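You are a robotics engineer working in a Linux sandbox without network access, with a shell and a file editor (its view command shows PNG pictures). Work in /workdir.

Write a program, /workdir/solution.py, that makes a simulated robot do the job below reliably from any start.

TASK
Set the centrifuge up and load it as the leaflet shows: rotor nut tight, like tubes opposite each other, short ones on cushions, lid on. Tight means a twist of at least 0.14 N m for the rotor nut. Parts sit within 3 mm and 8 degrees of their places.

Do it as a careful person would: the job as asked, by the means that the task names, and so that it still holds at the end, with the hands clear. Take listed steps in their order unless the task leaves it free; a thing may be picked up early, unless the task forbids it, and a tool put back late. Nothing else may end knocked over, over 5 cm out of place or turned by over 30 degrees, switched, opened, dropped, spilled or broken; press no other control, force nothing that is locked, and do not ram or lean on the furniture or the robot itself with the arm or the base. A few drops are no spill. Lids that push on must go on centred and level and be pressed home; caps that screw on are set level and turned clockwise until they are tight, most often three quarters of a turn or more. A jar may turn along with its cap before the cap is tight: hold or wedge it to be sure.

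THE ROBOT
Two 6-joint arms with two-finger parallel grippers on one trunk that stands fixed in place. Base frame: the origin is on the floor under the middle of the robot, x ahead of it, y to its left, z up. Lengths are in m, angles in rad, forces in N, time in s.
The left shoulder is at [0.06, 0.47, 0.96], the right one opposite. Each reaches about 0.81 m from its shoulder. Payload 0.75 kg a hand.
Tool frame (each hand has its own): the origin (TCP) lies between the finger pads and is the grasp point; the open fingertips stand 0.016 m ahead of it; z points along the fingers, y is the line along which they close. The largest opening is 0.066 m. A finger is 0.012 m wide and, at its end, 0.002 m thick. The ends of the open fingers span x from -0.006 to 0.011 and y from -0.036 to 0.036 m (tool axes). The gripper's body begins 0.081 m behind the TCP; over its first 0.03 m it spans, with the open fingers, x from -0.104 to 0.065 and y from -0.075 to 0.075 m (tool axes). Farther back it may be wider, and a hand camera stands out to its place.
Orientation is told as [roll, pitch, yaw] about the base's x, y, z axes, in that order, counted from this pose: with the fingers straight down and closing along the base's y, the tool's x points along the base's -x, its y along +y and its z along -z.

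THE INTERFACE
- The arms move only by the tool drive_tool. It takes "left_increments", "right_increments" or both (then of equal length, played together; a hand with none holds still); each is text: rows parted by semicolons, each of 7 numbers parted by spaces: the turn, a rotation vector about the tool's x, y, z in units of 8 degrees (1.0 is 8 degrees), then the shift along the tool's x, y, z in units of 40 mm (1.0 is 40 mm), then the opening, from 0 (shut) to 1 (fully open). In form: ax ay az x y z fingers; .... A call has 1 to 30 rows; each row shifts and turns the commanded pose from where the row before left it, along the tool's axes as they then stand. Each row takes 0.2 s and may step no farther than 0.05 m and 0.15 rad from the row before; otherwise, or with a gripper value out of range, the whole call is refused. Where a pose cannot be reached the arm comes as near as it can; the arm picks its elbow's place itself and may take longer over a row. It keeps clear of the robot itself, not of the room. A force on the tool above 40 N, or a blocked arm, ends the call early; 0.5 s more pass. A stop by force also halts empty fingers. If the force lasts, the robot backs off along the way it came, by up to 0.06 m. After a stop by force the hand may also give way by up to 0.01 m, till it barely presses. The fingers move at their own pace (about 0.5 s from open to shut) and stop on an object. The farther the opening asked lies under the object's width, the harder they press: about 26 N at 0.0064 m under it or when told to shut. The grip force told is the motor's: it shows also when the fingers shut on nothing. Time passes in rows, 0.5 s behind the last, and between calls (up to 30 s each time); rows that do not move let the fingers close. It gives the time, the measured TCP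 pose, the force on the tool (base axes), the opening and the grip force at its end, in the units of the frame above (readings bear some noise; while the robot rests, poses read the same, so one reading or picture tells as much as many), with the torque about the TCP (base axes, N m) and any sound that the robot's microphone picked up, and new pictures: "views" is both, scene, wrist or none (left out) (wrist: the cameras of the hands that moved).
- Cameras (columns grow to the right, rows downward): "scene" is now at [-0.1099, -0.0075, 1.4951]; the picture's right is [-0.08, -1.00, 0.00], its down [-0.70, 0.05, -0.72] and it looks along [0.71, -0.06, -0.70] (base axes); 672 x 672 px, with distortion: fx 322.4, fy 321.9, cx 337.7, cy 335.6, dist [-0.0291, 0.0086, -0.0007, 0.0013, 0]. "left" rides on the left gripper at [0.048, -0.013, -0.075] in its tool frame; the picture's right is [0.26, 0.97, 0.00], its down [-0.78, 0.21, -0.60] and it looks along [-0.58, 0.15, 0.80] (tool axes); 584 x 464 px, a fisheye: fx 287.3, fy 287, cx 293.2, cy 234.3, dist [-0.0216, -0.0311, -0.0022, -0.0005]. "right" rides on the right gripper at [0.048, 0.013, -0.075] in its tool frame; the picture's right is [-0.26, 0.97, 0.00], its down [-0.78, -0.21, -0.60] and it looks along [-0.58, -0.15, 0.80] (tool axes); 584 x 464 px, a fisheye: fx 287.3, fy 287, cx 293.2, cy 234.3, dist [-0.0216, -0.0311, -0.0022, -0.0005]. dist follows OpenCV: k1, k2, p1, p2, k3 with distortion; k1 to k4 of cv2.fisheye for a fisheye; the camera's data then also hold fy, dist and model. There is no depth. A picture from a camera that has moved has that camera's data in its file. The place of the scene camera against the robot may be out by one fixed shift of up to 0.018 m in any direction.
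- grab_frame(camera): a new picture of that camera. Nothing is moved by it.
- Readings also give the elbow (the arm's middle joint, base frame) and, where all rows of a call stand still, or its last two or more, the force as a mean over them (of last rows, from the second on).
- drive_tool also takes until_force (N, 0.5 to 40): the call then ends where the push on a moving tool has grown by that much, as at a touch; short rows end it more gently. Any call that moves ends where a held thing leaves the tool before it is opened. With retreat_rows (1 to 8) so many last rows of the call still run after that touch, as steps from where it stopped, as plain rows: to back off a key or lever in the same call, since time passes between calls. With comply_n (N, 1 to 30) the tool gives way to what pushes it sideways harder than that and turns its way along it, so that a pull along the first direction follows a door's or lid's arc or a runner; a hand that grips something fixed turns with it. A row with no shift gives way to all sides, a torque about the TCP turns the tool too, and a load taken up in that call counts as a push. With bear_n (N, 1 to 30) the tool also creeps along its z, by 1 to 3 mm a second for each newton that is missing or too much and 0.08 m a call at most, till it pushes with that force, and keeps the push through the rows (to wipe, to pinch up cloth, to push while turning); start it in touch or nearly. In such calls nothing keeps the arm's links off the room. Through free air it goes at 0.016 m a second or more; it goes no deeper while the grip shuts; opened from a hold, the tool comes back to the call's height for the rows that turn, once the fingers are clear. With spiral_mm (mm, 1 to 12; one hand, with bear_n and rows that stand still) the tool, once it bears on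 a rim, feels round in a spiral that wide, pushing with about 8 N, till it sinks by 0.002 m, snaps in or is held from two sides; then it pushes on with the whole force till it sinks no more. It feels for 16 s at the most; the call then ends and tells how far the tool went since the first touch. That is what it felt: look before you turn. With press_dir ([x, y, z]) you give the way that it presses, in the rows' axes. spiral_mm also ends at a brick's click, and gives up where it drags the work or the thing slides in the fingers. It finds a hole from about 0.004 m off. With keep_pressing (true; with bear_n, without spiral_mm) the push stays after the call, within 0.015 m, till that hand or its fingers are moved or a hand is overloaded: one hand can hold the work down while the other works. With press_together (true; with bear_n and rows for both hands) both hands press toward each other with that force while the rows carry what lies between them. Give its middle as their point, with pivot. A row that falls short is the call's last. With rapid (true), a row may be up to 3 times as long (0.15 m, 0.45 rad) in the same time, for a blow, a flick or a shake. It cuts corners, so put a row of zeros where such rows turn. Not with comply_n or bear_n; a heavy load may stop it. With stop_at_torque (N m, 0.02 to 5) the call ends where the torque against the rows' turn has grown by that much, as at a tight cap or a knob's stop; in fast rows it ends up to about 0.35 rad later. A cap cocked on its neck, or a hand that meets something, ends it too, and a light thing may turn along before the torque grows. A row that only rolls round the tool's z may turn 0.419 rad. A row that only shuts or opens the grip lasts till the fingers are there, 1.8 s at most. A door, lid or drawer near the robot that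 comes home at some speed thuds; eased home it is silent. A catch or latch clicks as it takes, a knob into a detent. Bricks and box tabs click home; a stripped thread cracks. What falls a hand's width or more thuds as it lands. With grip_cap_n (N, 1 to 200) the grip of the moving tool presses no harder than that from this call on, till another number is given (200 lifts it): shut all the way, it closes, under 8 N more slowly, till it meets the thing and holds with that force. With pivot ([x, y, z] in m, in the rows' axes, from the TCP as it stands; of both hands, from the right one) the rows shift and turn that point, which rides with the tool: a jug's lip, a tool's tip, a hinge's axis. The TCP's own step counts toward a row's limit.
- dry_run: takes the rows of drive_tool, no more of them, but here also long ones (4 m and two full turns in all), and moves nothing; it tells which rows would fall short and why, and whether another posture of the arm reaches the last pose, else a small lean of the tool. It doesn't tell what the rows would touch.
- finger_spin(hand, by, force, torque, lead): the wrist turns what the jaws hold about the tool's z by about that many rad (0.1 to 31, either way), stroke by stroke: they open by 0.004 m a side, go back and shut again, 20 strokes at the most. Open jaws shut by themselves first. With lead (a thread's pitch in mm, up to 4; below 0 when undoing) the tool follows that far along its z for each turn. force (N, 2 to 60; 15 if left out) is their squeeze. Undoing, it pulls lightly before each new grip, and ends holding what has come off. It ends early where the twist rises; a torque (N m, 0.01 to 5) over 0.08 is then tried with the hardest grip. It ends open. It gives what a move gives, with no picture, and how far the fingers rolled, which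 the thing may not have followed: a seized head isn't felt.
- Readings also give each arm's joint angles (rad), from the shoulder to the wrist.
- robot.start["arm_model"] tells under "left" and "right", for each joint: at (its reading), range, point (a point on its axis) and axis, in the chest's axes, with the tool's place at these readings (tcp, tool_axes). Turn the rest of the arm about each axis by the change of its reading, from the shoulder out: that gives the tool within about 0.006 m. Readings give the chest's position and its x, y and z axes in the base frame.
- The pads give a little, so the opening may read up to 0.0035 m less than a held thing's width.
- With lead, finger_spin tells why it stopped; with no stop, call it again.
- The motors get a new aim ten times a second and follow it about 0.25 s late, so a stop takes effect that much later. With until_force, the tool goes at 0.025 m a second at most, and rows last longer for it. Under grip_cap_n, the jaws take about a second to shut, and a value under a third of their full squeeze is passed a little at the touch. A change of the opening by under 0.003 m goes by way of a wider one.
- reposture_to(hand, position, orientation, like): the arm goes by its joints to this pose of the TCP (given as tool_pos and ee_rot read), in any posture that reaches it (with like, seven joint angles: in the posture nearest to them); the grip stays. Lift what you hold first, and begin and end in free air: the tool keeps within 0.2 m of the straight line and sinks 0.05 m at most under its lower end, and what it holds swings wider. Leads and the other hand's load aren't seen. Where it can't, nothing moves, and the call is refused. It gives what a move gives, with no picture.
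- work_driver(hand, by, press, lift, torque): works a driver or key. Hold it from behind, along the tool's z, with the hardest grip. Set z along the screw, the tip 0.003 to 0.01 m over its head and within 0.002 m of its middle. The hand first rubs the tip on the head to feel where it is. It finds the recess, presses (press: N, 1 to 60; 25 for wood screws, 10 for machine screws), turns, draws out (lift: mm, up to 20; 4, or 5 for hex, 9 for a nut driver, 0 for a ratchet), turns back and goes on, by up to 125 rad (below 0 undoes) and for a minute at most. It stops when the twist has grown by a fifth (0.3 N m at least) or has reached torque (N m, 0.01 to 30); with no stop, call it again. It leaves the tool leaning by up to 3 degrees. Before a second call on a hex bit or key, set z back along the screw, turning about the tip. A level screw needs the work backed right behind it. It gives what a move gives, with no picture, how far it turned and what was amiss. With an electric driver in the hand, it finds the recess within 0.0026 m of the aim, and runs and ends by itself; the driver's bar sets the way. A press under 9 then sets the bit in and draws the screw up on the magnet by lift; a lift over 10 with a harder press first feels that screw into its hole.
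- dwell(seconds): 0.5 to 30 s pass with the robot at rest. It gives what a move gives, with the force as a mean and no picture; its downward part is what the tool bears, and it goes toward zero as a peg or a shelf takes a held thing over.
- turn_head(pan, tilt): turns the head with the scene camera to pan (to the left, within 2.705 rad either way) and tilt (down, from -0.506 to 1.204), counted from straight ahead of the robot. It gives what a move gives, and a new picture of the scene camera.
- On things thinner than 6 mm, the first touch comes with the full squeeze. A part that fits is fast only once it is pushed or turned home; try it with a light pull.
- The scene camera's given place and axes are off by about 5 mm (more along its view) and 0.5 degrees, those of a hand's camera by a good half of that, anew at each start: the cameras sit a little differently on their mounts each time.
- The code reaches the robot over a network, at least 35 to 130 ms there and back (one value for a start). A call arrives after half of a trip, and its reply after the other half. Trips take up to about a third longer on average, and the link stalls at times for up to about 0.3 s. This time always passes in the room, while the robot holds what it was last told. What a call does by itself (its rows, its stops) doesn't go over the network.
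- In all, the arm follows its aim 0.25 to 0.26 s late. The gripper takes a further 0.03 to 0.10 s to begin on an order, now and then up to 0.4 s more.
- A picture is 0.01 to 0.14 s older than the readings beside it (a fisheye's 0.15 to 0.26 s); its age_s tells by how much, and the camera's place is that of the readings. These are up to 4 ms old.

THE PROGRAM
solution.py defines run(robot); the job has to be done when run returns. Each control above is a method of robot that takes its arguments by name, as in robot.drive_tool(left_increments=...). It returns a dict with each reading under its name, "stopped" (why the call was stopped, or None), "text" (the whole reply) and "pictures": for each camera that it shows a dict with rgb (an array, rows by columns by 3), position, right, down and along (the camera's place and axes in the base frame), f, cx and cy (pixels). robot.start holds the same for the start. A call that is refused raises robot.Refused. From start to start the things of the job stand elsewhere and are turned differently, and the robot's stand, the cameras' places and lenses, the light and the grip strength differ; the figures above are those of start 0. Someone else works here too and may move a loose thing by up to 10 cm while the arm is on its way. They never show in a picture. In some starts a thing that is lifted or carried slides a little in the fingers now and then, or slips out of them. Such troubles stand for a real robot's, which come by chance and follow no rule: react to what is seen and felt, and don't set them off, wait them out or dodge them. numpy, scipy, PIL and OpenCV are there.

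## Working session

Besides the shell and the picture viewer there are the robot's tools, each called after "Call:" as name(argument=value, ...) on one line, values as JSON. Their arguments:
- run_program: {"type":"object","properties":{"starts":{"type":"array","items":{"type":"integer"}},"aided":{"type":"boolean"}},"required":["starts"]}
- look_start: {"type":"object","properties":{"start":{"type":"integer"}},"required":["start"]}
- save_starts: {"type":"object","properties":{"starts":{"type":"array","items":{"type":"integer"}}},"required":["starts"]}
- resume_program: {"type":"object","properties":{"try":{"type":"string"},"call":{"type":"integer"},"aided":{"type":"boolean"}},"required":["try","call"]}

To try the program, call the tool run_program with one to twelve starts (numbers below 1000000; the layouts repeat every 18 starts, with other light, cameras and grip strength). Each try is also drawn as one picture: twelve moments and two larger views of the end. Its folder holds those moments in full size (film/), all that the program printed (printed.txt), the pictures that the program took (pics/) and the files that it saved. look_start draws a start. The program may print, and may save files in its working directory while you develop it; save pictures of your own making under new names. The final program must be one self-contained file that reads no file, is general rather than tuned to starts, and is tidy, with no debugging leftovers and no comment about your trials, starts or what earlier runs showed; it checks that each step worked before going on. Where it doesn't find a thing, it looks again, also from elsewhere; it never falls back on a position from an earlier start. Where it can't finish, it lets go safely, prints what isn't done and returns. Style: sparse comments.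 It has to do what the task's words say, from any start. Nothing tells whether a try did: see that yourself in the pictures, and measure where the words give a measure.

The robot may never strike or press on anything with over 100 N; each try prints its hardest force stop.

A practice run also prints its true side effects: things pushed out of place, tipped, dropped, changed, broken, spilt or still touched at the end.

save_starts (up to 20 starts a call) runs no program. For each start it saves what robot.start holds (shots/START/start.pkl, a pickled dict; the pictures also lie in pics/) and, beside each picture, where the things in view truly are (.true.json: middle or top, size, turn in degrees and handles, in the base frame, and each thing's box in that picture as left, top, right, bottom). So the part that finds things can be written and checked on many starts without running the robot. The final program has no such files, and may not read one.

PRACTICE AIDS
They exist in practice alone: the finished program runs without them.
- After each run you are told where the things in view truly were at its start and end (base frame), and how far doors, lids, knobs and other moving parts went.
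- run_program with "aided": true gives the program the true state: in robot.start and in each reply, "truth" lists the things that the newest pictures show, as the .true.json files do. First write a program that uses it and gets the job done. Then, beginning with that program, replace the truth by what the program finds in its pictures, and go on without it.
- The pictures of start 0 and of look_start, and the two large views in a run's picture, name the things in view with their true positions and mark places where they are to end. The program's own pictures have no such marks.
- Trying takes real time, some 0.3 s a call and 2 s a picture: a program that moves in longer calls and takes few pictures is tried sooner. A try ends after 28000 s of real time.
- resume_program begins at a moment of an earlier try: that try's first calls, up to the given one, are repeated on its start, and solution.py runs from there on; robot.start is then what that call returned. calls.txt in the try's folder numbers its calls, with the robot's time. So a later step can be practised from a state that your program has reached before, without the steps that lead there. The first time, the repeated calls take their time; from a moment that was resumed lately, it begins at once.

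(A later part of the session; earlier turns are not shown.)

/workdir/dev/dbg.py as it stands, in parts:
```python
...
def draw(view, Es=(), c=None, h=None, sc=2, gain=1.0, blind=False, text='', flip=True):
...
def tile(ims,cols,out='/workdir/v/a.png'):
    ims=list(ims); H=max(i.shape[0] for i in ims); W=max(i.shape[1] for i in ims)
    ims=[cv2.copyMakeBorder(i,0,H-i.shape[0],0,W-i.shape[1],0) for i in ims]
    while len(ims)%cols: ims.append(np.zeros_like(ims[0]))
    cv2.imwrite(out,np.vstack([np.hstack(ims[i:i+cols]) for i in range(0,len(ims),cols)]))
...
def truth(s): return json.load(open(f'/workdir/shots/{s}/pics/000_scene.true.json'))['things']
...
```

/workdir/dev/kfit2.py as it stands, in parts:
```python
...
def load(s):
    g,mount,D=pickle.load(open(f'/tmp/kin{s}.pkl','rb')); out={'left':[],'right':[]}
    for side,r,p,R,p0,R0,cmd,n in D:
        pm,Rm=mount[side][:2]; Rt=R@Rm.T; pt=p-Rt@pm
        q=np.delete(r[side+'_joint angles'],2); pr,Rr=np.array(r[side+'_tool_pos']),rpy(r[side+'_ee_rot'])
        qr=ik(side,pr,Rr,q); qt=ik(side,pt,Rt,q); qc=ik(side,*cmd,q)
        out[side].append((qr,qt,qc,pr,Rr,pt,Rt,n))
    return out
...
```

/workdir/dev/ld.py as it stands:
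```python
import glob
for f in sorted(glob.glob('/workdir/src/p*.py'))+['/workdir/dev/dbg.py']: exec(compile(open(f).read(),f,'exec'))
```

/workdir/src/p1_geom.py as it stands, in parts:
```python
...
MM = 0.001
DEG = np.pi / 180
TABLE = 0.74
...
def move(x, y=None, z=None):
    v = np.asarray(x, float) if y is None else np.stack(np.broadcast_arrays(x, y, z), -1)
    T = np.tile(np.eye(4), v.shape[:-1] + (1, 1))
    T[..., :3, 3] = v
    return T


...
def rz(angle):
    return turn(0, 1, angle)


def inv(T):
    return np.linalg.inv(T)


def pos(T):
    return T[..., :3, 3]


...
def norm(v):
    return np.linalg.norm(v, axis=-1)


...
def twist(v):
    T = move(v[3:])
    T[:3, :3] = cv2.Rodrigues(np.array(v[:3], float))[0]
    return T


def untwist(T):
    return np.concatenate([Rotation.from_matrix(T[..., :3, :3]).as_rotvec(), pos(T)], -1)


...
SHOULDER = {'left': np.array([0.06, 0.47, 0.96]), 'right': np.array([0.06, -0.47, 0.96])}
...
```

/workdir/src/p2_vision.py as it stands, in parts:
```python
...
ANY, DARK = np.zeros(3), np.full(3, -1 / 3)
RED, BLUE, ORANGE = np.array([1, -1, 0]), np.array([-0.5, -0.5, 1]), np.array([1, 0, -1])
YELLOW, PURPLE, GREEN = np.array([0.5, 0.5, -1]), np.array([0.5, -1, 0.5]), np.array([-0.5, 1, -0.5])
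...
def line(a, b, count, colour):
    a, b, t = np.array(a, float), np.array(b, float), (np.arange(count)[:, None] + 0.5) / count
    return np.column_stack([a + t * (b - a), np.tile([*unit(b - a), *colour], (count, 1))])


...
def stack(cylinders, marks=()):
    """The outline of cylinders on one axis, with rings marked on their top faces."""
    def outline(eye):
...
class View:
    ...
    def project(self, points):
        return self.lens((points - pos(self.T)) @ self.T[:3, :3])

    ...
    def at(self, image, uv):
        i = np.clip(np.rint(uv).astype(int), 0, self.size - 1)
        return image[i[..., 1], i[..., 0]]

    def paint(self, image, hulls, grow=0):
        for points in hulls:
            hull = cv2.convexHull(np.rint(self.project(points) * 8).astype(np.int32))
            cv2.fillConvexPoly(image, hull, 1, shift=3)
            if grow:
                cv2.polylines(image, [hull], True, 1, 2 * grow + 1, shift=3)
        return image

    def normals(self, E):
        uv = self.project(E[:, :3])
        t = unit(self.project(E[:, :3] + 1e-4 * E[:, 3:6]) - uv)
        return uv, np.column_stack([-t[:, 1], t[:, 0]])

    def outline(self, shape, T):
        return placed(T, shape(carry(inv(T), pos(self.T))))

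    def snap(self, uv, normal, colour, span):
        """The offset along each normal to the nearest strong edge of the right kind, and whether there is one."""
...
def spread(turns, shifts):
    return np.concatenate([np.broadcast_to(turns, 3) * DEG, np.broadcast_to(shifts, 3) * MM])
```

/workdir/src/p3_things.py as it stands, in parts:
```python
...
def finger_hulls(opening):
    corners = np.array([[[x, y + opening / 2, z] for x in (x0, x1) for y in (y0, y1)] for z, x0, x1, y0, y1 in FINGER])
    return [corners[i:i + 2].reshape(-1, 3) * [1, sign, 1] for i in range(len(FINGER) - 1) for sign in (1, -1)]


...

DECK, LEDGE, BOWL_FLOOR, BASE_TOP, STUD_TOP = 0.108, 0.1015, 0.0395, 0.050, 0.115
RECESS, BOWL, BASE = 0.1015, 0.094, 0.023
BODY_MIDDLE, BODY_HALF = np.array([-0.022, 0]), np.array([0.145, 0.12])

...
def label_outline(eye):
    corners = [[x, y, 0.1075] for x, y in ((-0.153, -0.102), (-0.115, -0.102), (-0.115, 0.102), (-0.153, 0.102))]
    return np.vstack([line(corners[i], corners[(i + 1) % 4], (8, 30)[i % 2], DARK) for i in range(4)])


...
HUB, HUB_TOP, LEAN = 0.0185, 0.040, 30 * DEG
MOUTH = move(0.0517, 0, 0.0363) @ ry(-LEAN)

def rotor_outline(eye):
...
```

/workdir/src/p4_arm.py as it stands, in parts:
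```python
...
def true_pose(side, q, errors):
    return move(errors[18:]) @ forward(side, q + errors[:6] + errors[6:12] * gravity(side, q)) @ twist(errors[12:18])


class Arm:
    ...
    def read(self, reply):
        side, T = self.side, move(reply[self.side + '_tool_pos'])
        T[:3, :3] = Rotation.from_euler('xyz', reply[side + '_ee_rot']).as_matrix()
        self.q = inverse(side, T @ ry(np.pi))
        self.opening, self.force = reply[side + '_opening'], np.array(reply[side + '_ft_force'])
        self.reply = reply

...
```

```bash
cd /workdir/dev; cat > l8.py <<'E'
exec(open('/workdir/dev/ld.py').read())
log,M,cal=pickle.load(open('/workdir/runs/008_start10/log.pkl','rb'))
CAL=dict(zip(SHOULDER,cal)); V={}
for tag,side,q,w,r in log:
    v=View(r['pictures'][side]); e,mount,_=CAL[side]; v.T=mount; v.paint(v.blind,finger_hulls(w),2); v.T=true_pose(side,q,e)@mount; v.truth=r['truth']; v.q=q; v.side=side; V[side[0]+tag]=v
E
cat > a4.py <<'E'
exec(open('/workdir/dev/l8.py').read())
tile([draw(v,sc=0.8,text=k) for k,v in V.items() if 'sur' in k or k[1:] in('cal3',)],4)
tile([draw(v,sc=0.7,text=k) for k,v in V.items() if 'sur' not in k and 'cal' not in k and k[0]=='l'],4,'/workdir/v/b.png')
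seen={}
for k,v in V.items():
    T=v.truth
    if isinstance(T,dict): T=T.get('things',T)
    for t in T:
        if any(n in t['name'] for n in('nut','lid','tray','leaf','green')): seen[(t['name'],tuple(t['centre']))]=t
for t in seen.values(): print(t)
print(set(t['name'] for v in V.values() for t in v.truth))
E
python3 a4.py
```

```text
{'name': 'short green-capped tube', 'centre': [0.607, -0.4, 0.771], 'size': [0.016, 0.016, 0.063], 'yaw': -92.0, 'tilt': 0, 'foot_top_z': [0.74, 0.803]}
{'name': 'short green-capped tube', 'centre': [0.603, -0.311, 0.771], 'size': [0.016, 0.016, 0.063], 'yaw': 37.0, 'tilt': 0, 'foot_top_z': [0.74, 0.803]}
{'name': 'centrifuge lid', 'centre': [0.415, -0.315, 0.774], 'size': [0.207, 0.207, 0.06], 'yaw': -90.0, 'tilt': 0, 'foot_top_z': [0.744, 0.804]}
{'centrifuge lid', 'purple-capped tube', 'centrifuge', 'short green-capped tube', 'rotor', 'tube cushion', 'tube sleeve', 'damper ring', 'yellow-capped tube'}
```

View /workdir/v/a.png

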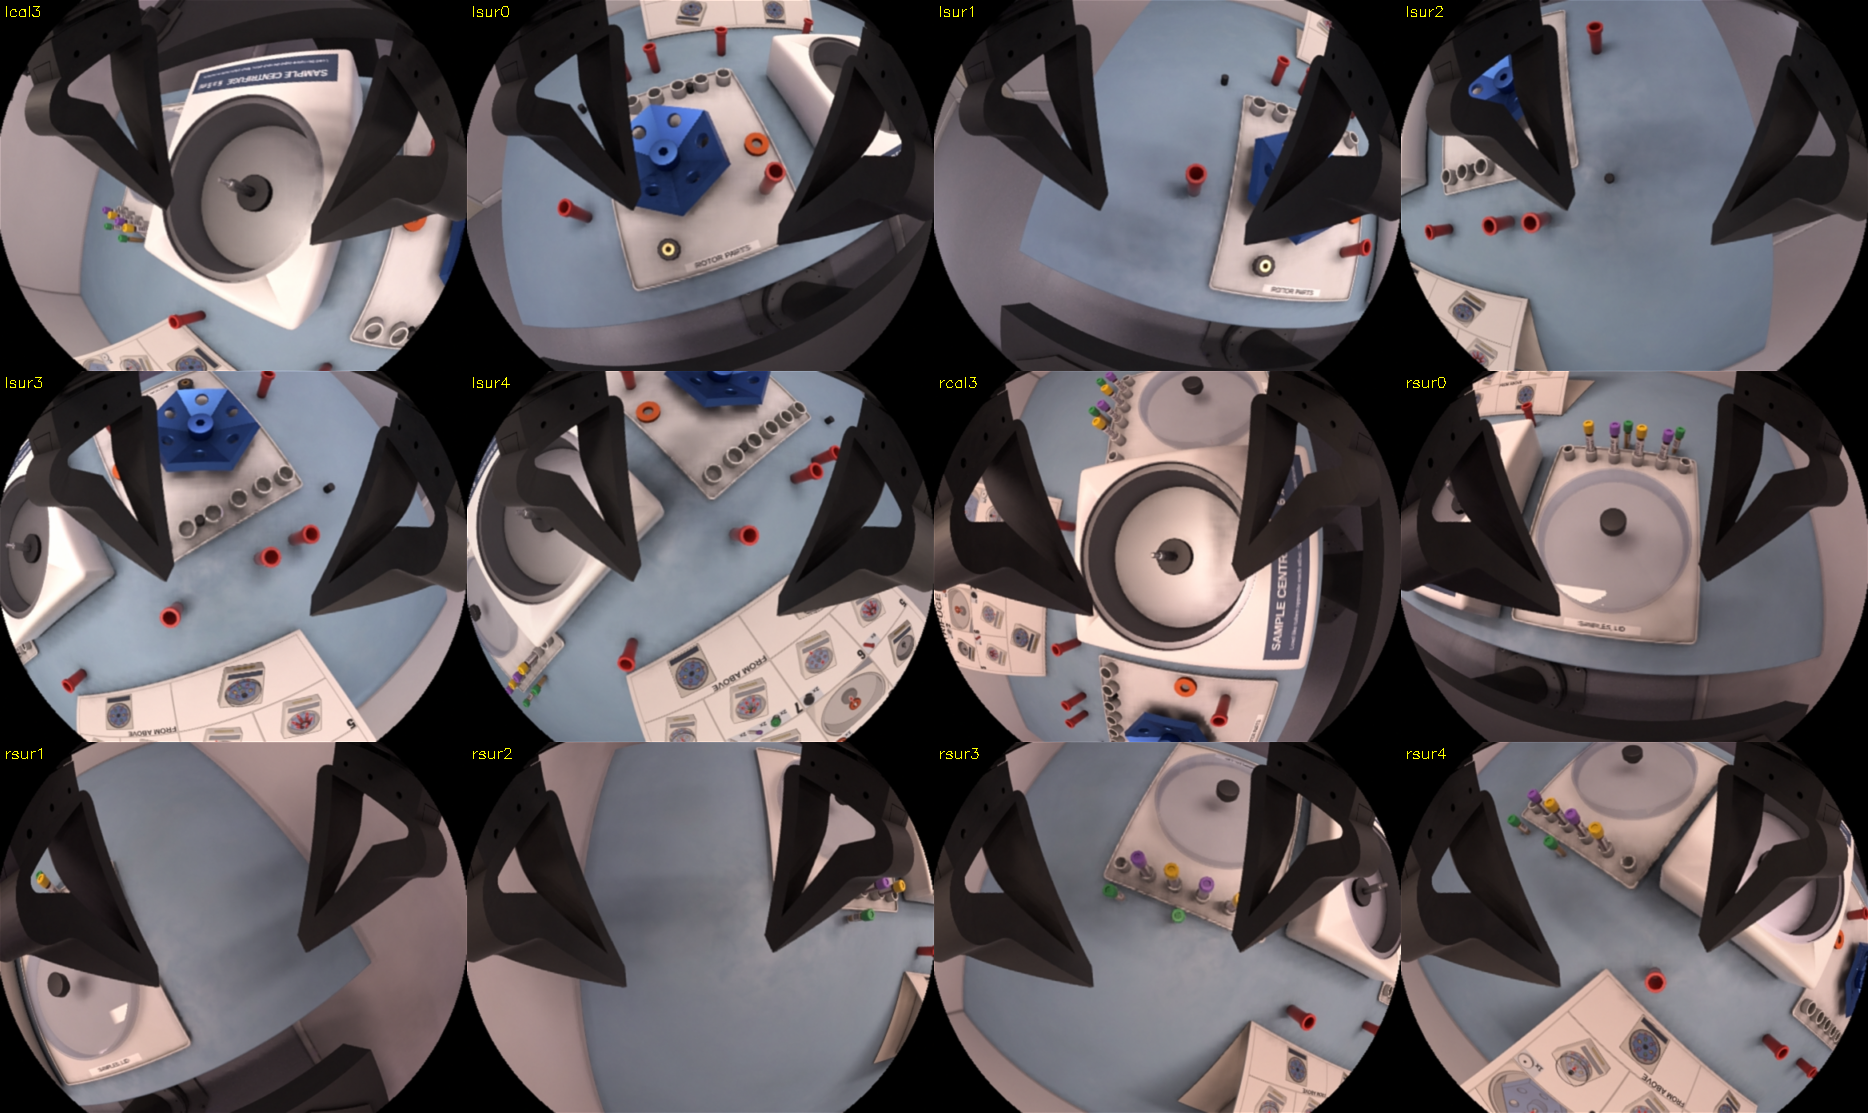

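View /workdir/v/b.png

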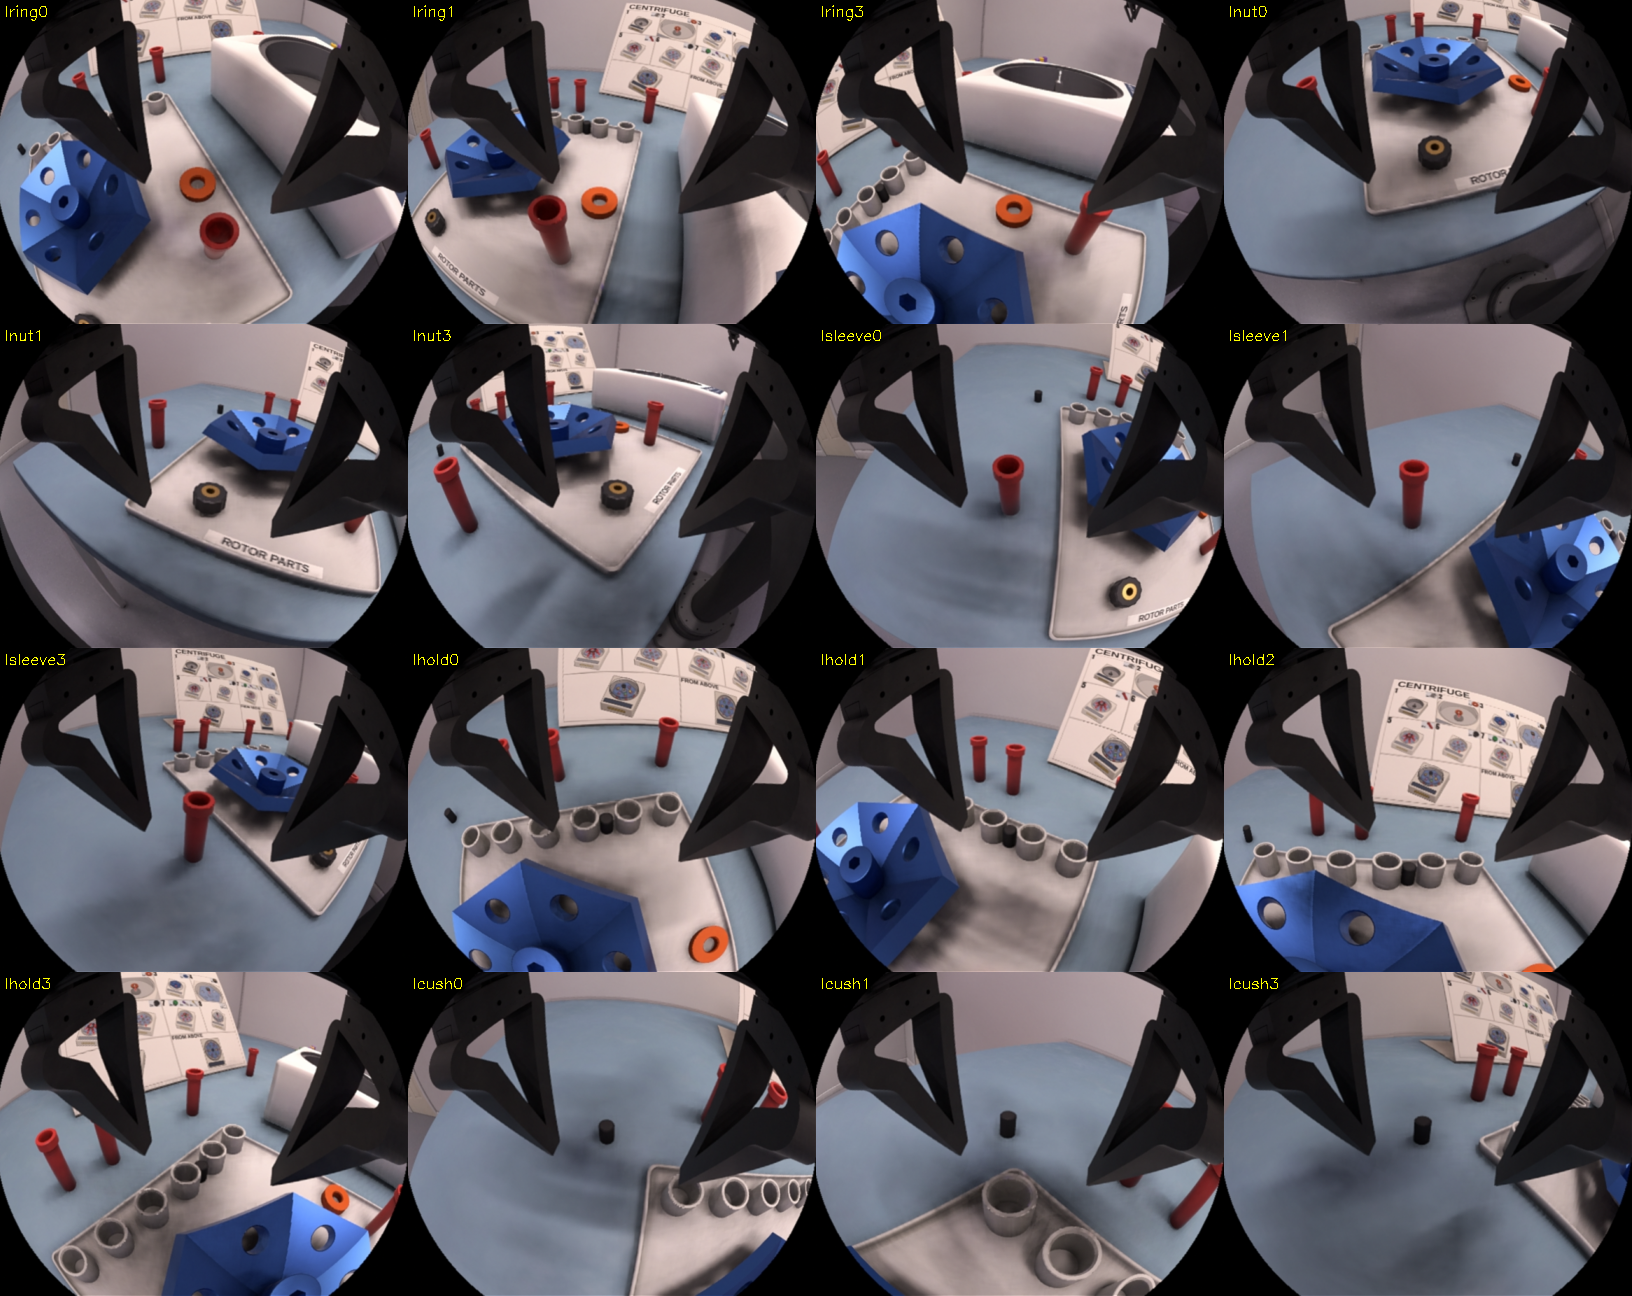

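```bash
cd /workdir/dev; cat > a5.py <<'E'
exec(open('/workdir/dev/l8.py').read())
def solve(S,scale,tool,base=1.5,fixM=False):
    sp=np.concatenate([[0.04] * 6, [0.03] * 6, spread(1.0, tool), [base * MM] * 3])
    def res(x,raw=False):
        Mx=move(x[0],x[1],TABLE)@rz(x[2]); out=[]; R=[]
        for side,e in zip(SHOULDER,x[4:].reshape(-1,21)):
            q,C=(np.array(v) for v in zip(*S[side])); C[:,:3,3]=(C[:,:3,3]-[0,0,0.1])*(1+x[3])+[0,0,0.1]
            r=untwist(inv(Mx@C)@true_pose(side,q,e)@CAL[side][1])/spread(0.25,1.0); R.append(r); out+=[e/sp,r.ravel()]
        if raw: return np.vstack(R)
        return np.concatenate(out+[[x[3]/scale]])
    r=least_squares(res,np.r_[0.44,-0.049,0.017,np.zeros(43)],x_scale=0.01); x=r.x
    print('scale',scale,'tool',tool,'cost',round(r.cost,1),'M',x[:2]*1000,x[2]/DEG,'s%',round(x[3]*100,2),res(x,1).std(0),[(e[15:18]/MM,e[18:]/MM) for e in x[4:].reshape(-1,21)])
S={s:CAL[s][2] for s in SHOULDER}
for sc,t in((1e-6,4),(0.05,4),(0.05,0.5),(1e-6,0.5)): solve(S,sc,t)
solve(S,0.05,4,10); solve(S,1e-6,0.5,10);solve(S,0.05,4,0.1)
def zoom(k,P,h=45,sc=5,gain=1.3): return draw(V[k],c=V[k].project(np.array(P)),h=h,sc=sc,gain=gain,text=k)
tile([zoom('lring0',[.359,.171,.80]),zoom('lring1',[.359,.171,.795]),zoom('lsleeve1',[.402,.428,.77],h=75,sc=3),zoom('lring0',[.425,.156,.749]),
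 zoom('lnut0',[.322,.335,.75],gain=2),zoom('lcush0',[.613,.417,.75],gain=2),zoom('lhold0',[.561,.216,.754]),zoom('lsur0',[.44,.285,.78]),
 zoom('rlid1',[.415,-.315,.79],gain=2),zoom('rgreen2',[.607,-.4,.775],h=75,sc=3),zoom('rtube2',[.563,-.295,.785],h=112,sc=2),zoom('rgreen1',[.607,-.4,.775],h=75,sc=3)],4)
E
python3 a5.py
```

```text
scale 1e-06 tool 4 cost 19.5 M [440.65 -44.86] 1.61810512510671 s% 0.0 [0.41 0.4  0.47 0.75 0.6  0.3 ] [(array([-2.82,  0.87,  2.8 ]), array([-0.02, -1.19,  1.6 ])), (array([-2.56, -1.34,  3.58]), array([0.02, 1.19, 1.66]))]
scale 0.05 tool 4 cost 17.0 M [440.99 -44.89] 1.616580806802749 s% 2.21 [0.41 0.44 0.49 0.6  0.56 0.27] [(array([ 0.12,  0.05, -0.44]), array([-0.02, -1.05,  1.94])), (array([ 0.4 , -0.56,  0.  ]), array([0.02, 1.05, 2.08]))]
scale 0.05 tool 0.5 cost 17.5 M [440.79 -44.76] 1.6052905455751905 s% 2.1 [0.42 0.45 0.49 0.61 0.58 0.27] [(array([-0.01,  0.05, -0.04]), array([-0.02, -0.95,  1.97])), (array([ 0.13, -0.33,  0.03]), array([0.02, 0.95, 1.98]))]
scale 1e-06 tool 0.5 cost 40.1 M [437.85 -46.13] 1.517530907807812 s% 0.0 [0.49 0.46 0.44 0.92 1.03 0.33] [(array([-1.41,  0.38,  0.33]), array([-0.03, -2.4 ,  0.2 ])), (array([-1.07, -0.63,  0.45]), array([ 0.03,  2.4 , -0.53]))]
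scale 0.05 tool 4 cost 9.9 M [443.77 -44.96] 1.6703379174128528 s% 3.42 [0.28 0.22 0.41 0.42 0.43 0.24] [(array([ 1.24, -0.19,  0.43]), array([-0.87,  0.59,  9.22])), (array([ 1.58, -0.31,  0.71]), array([ 0.87, -0.59,  7.53]))]
scale 1e-06 tool 0.5 cost 33.6 M [436.66 -45.58] 1.593587673015493 s% 0.0 [0.34 0.33 0.46 0.8  1.12 0.41] [(array([-1.13,  0.52,  0.24]), array([-1.01, -6.04, -1.64])), (array([-0.71, -0.72,  0.27]), array([ 1.01,  6.04, -1.99]))]
scale 0.05 tool 4 cost 20.9 M [440.48 -44.62] 1.6472457558594393 s% 1.87 [0.62 0.63 0.56 0.73 0.63 0.26] [(array([-0.39, -0.01, -0.68]), array([-0.  , -0.01,  0.01])), (array([-0.15, -0.54, -0.37]), array([0.  , 0.01, 0.01]))]
```

View /workdir/v/a.png

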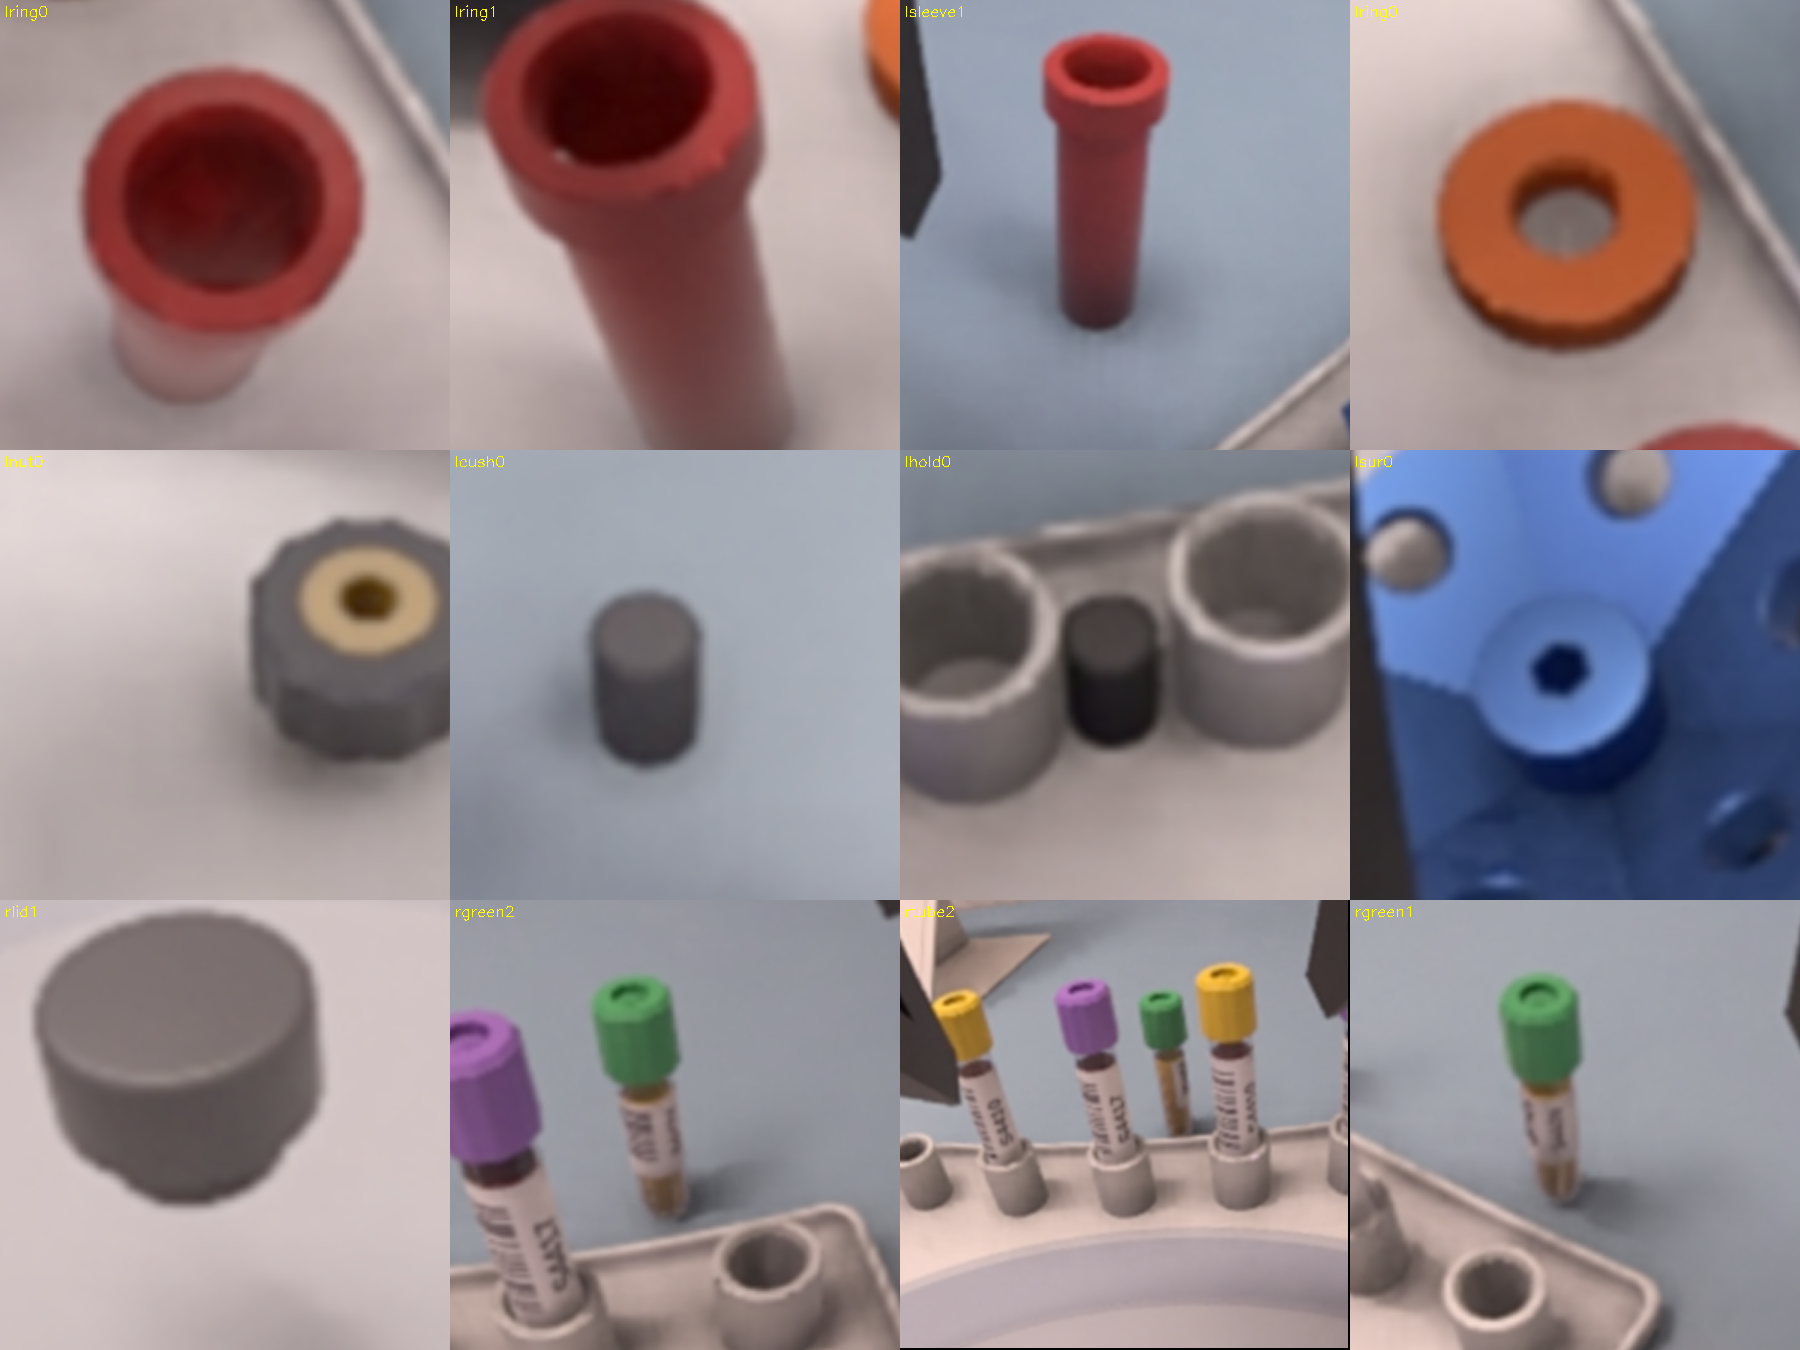

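```bash
cd /workdir/dev; cat > bun.py <<'E'
def bundle(views, model, campose, x0, sig, spans, dep=None, verbose=True):
    """x0, sig: dicts. model(g, view)->outline in world; campose(g, name, view) sets view.T / view.f"""
    names=list(x0); g=dict(x0); S=np.array([sig[k] for k in names]); prior=np.array([x0[k] for k in names])
    for span in spans:
        Js,rs=[],[]
        for name,v in views.items():
            campose(g,name,v); E=model(g,name,v); uv,n=v.normals(E); off,ok=v.snap(uv,n,E[:,6:],span); ok&=v.at(v.blind,uv)==0
            J=np.zeros((ok.sum(),len(names)))
            for i,k in enumerate(names):
                if dep and not dep(k,name): continue
                for h in (1e-6,-1e-6):
                    g2=dict(g); g2[k]+=h; campose(g2,name,v); E2=E if k.startswith('c_') else model(g2,name,v)
                    if len(E2)==len(E): J[:,i]=((v.project(E2[:,:3])-uv)*n).sum(1)[ok]/h; break
            campose(g,name,v); Js.append(J); rs.append(off[ok]); v.E=E; v.res=off[ok]
        J,r=np.vstack(Js),np.concatenate(rs); x=np.array([g[k] for k in names]); d=np.zeros(len(x))
        for it in range(8):
            w=2/(1+((J@d-r)/max(0.5,span/(1+it)))**2)**2
            A=J.T@(J*w[:,None])+np.diag(S**-2); d=np.linalg.solve(A,J.T@(w*r)-(x-prior)/S**2)
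        g=dict(zip(names,x+d))
        if verbose: print(span,len(r),np.median(abs(J@d-r)).round(3),flush=True)
    for name,v in views.items(): campose(g,name,v); v.E=model(g,name,v)
    return g,dict(zip(names,np.sqrt(np.diag(np.linalg.inv(A)))))
E
cat > a6.py <<'E'
exec(open('/workdir/dev/l8.py').read()); exec(open('/workdir/dev/bun.py').read())
TR=truth(10); views={k:v for k,v in V.items() if k[0]=='r' or 'cal' in k or 'sur' in k or 'ring' in k or 'nut' in k}
for v in views.values(): v.f0=v.f.copy()
x0={};sig={}
def P(k,v,s): x0[k]=v; sig[k]=s
for side in SHOULDER:
    e=CAL[side][0].copy(); e[12:]=0
    for i in range(21): P(f'c_{side[0]}_e{i}',e[i],np.r_[[0.04]*6,[0.03]*6,spread(0.5,2),[0.01]*3][i])
    P(f'c_{side[0]}_f',0,0.01)
for k in views:
    for i in range(6): P(f'c_{k}_{i}',0,spread(0.15,0.7)[i])
def campose(g,name,v):
    s=name[0]; e=np.array([g[f'c_{s}_e{i}'] for i in range(21)])
    v.T=true_pose(v.side,v.q,e)@CAL[v.side][1]@twist([g[f'c_{name}_{i}'] for i in range(6)]); v.f=v.f0*(1+g[f'c_{s}_f'])
def dep(k,name): return not k.startswith('c_') or k.startswith(f'c_{name}_') or k.startswith(f'c_{name[0]}_')
for k,val in dict(RECESS=0.1035,BOWL=0.096,LEDGE=0.1015,BOWL_FLOOR=0.038,BASE=0.0235,BASE_TOP=0.049,lx0=-0.156,lx1=-0.117,ly=0.104,sr=0.0087,sR=0.0117,sh=0.008,sb=0.0083,capr=0.0078,caph=0.016,rR=0.018,rb=0.0075,mx=0.44,my=-0.0486,rsc=1.0,rz=0.744).items(): P(k,val,0.01 if k=='rsc' else 0.003)
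P('myaw',1*DEG,0.01)
things=[t for t in TR if any(n in t['name'] for n in('sleeve','ring','capped','rotor'))]
for i,t in enumerate(things):
    for j in range(2): P(f't{i}_{j}',t['centre'][j],0.0003)
def model(g,name,v):
    globals().update({k:g[k] for k in g if k.isupper()})
    def label(eye):
        c=[[x,y,0.1078] for x,y in ((g['lx0'],-g['ly']),(g['lx1'],-g['ly']),(g['lx1'],g['ly']),(g['lx0'],g['ly']))]
        return np.vstack([line(c[i],c[(i+1)%4],(8,30)[i%2],DARK) for i in range(4)])
    globals()['label_outline']=label
    out=[v.outline(machine_outline,move(g['mx'],g['my'],TABLE)@rz(g['myaw']))]
    for i,t in enumerate(things):
        T=move(g[f't{i}_0'],g[f't{i}_1'],t['foot_top_z'][0]); n=t['name']; L=t['size'][2]
        if norm(np.array(t['centre'])-v.p0)>0.42: continue
        if 'sleeve' in n: sh=stack([(g['sr'],0,0.066-g['sh'],RED),(g['sR'],0.066-g['sh'],0.066,RED)],[(g['sb'],0.066,DARK)])
        elif 'ring' in n: sh=stack([(g['rR'],0,0.01,ORANGE)],[(g['rb'],0.01,ANY)])
        elif 'rotor' in n:
            T=move(g[f't{i}_0'],g[f't{i}_1'],g['rz'])@rz(90*DEG); sh=lambda eye: rotor_outline(eye)*np.r_[[g['rsc']]*3,[1]*6]
        else: sh=stack([(g['capr'],L-g['caph'],L,YELLOW if 'yel' in n else PURPLE if 'purple' in n else GREEN)])
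        out.append(v.outline(sh,T))
    return np.vstack(out)
for v in views.values(): v.p0=pos(v.T).copy()
camonly={k:x0[k] for k in x0 if k.startswith('c_')}
g,_=bundle(views,lambda g,n,v:model({**x0,**g},n,v),campose,camonly,sig,[10,8,6,4],dep)
x1={**x0,**g}
_x0=x0
import types
g,sd=bundle(views,model,campose,x1,sig,[3,2,2],dep)
print({k:(round(g[k]*1000,2),round(sd[k]*1000,2)) for k in g if not k.startswith('c_') and k[0]!='t'})
for s in 'lr':
    e=np.array([g[f'c_{s}_e{i}'] for i in range(21)]); print(s,g[f'c_{s}_f'],e[:12]/DEG,e[12:15]/DEG,e[15:]/MM)
R=np.array([[g[f'c_{k}_{i}'] for i in range(6)] for k in views]); print(R[:,:3].std(0)/DEG,R[:,3:].std(0)/MM)
pickle.dump((g,{k:v.T for k,v in views.items()}),open('/tmp/b8.pkl','wb'))
E
time python3 a6.py
```

```text
10 14197 0.453
8 14253 0.327
6 14213 0.315
4 14084 0.308
3 13923 0.222
2 13597 0.215
2 13567 0.212
{'RECESS': (np.float64(103.73), np.float64(0.09)), 'BOWL': (np.float64(95.8), np.float64(0.08)), 'LEDGE': (np.float64(101.35), np.float64(0.08)), 'BOWL_FLOOR': (np.float64(38.38), np.float64(0.1)), 'BASE': (np.float64(23.53), np.float64(0.04)), 'BASE_TOP': (np.float64(48.76), np.float64(0.12)), 'lx0': (np.float64(-156.24), np.float64(0.12)), 'lx1': (np.float64(-117.03), np.float64(0.1)), 'ly': (np.float64(103.72), np.float64(0.13)), 'sr': (np.float64(8.71), np.float64(0.03)), 'sR': (np.float64(11.62), np.float64(0.03)), 'sh': (np.float64(7.49), np.float64(0.12)), 'sb': (np.float64(8.0), np.float64(0.04)), 'capr': (np.float64(7.83), np.float64(0.02)), 'caph': (np.float64(15.85), np.float64(0.09)), 'rR': (np.float64(17.72), np.float64(0.04)), 'rb': (np.float64(7.7), np.float64(0.07)), 'mx': (np.float64(441.03), np.float64(0.15)), 'my': (np.float64(-48.66), np.float64(0.16)), 'rsc': (np.float64(1003.52), np.float64(0.81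)), 'rz': (np.float64(743.89), np.float64(0.1)), 'myaw': (np.float64(20.36), np.float64(0.72))}
l -0.00012537579397466967 [ 0.32 -0.23  0.73 -0.58  0.53 -1.97 -0.    0.19 -0.93 -0.74  0.27  0.  ] [ 0.03 -0.2   0.  ] [-0.58 -0.09 -1.08  2.22  0.68  0.91]
r -0.0001540865992059905 [-1.   -0.72  1.33  3.56 -0.58 -2.89 -0.    1.11 -2.08 -0.62  0.45 -0.  ] [ 0.09 -0.14 -0.01] [ 0.16  0.25 -0.66 -2.12 -3.69  1.89]
[0.15 0.19 0.26] [0.64 0.95 1.04]
real	1m34.999s
user	1m38.166s
sys	0m1.894s
```

```bash
cd /workdir; python3 - <<'E'
import re
s=open('src/p3_things.py').read()
s=s.replace("0.108, 0.1015, 0.0395, 0.050, 0.115","0.108, 0.1014, 0.0384, 0.0488, 0.115").replace("0.1015, 0.094, 0.023","0.1037, 0.0958, 0.0235").replace("[-0.022, 0]","[-0.023, 0]")
s=s.replace("[[x, y, 0.1075] for x, y in ((-0.153, -0.102), (-0.115, -0.102), (-0.115, 0.102), (-0.153, 0.102))]","[[x, y, DECK] for x, y in ((-0.1562, -0.1037), (-0.117, -0.1037), (-0.117, 0.1037), (-0.1562, 0.1037))]")
s=s.replace("MOUTH = move(0.0517, 0, 0.0363)","MOUTH = move(0.0519, 0, 0.0363)")
open('src/p3_things.py','w').write(s)
E
cd dev; cat >> l8.py <<'E'
if os.path.exists('/tmp/b8.pkl'):
    G8,T8=pickle.load(open('/tmp/b8.pkl','rb'))
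    for k,v in V.items():
        v.T=T8[k] if k in T8 else true_pose(v.side,v.q,np.array([G8[f'c_{k[0]}_e{i}'] for i in range(21)]))@CAL[v.side][1]
def ortho(v,z,x0,x1,y0,y1,res=0.001):
    X,Y=np.meshgrid(np.arange(x1,x0,-res),np.arange(y1,y0,-res),indexing='ij'); uv=v.project(np.stack([X,Y,0*X+z],-1))
    im=cv2.remap(v.rgb,uv.astype(np.float32),None,cv2.INTER_CUBIC)[...,::-1].clip(0,255).astype(np.uint8).copy()
    for x in np.arange(np.ceil(x0/0.02)*0.02,x1,0.02): u=int(round((x1-x)/res)); cv2.line(im,(0,u),(6,u),(0,255,255)); cv2.putText(im,'%d'%round(x*1000),(8,u+4),0,0.35,(0,255,255))
    for y in np.arange(np.ceil(y0/0.02)*0.02,y1,0.02): u=int(round((y1-y)/res)); cv2.line(im,(u,0),(u,6),(0,255,255)); cv2.putText(im,'%d'%round(y*1000),(u-12,16),0,0.35,(0,255,255))
    return im
E
cat > a7.py <<'E'
exec(open('/workdir/dev/l8.py').read())
tile([ortho(V['lsur0'],0.747,0.24,0.62,0.09,0.42,0.0005),ortho(V['lsur3'],0.764,0.24,0.62,0.09,0.42,0.0005),ortho(V['rsur0'],0.747,0.24,0.62,-0.47,-0.14,0.0005),
ortho(V['rsur3'],0.764,0.24,0.62,-0.47,-0.14,0.0005),ortho(V['rcal3'],0.848,0.24,0.62,-0.21,0.12,0.0005),ortho(V['lcal7'],0.848,0.24,0.62,-0.21,0.12,0.0005)],3)
E
python3 a7.py
```

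```text
(no output)
```

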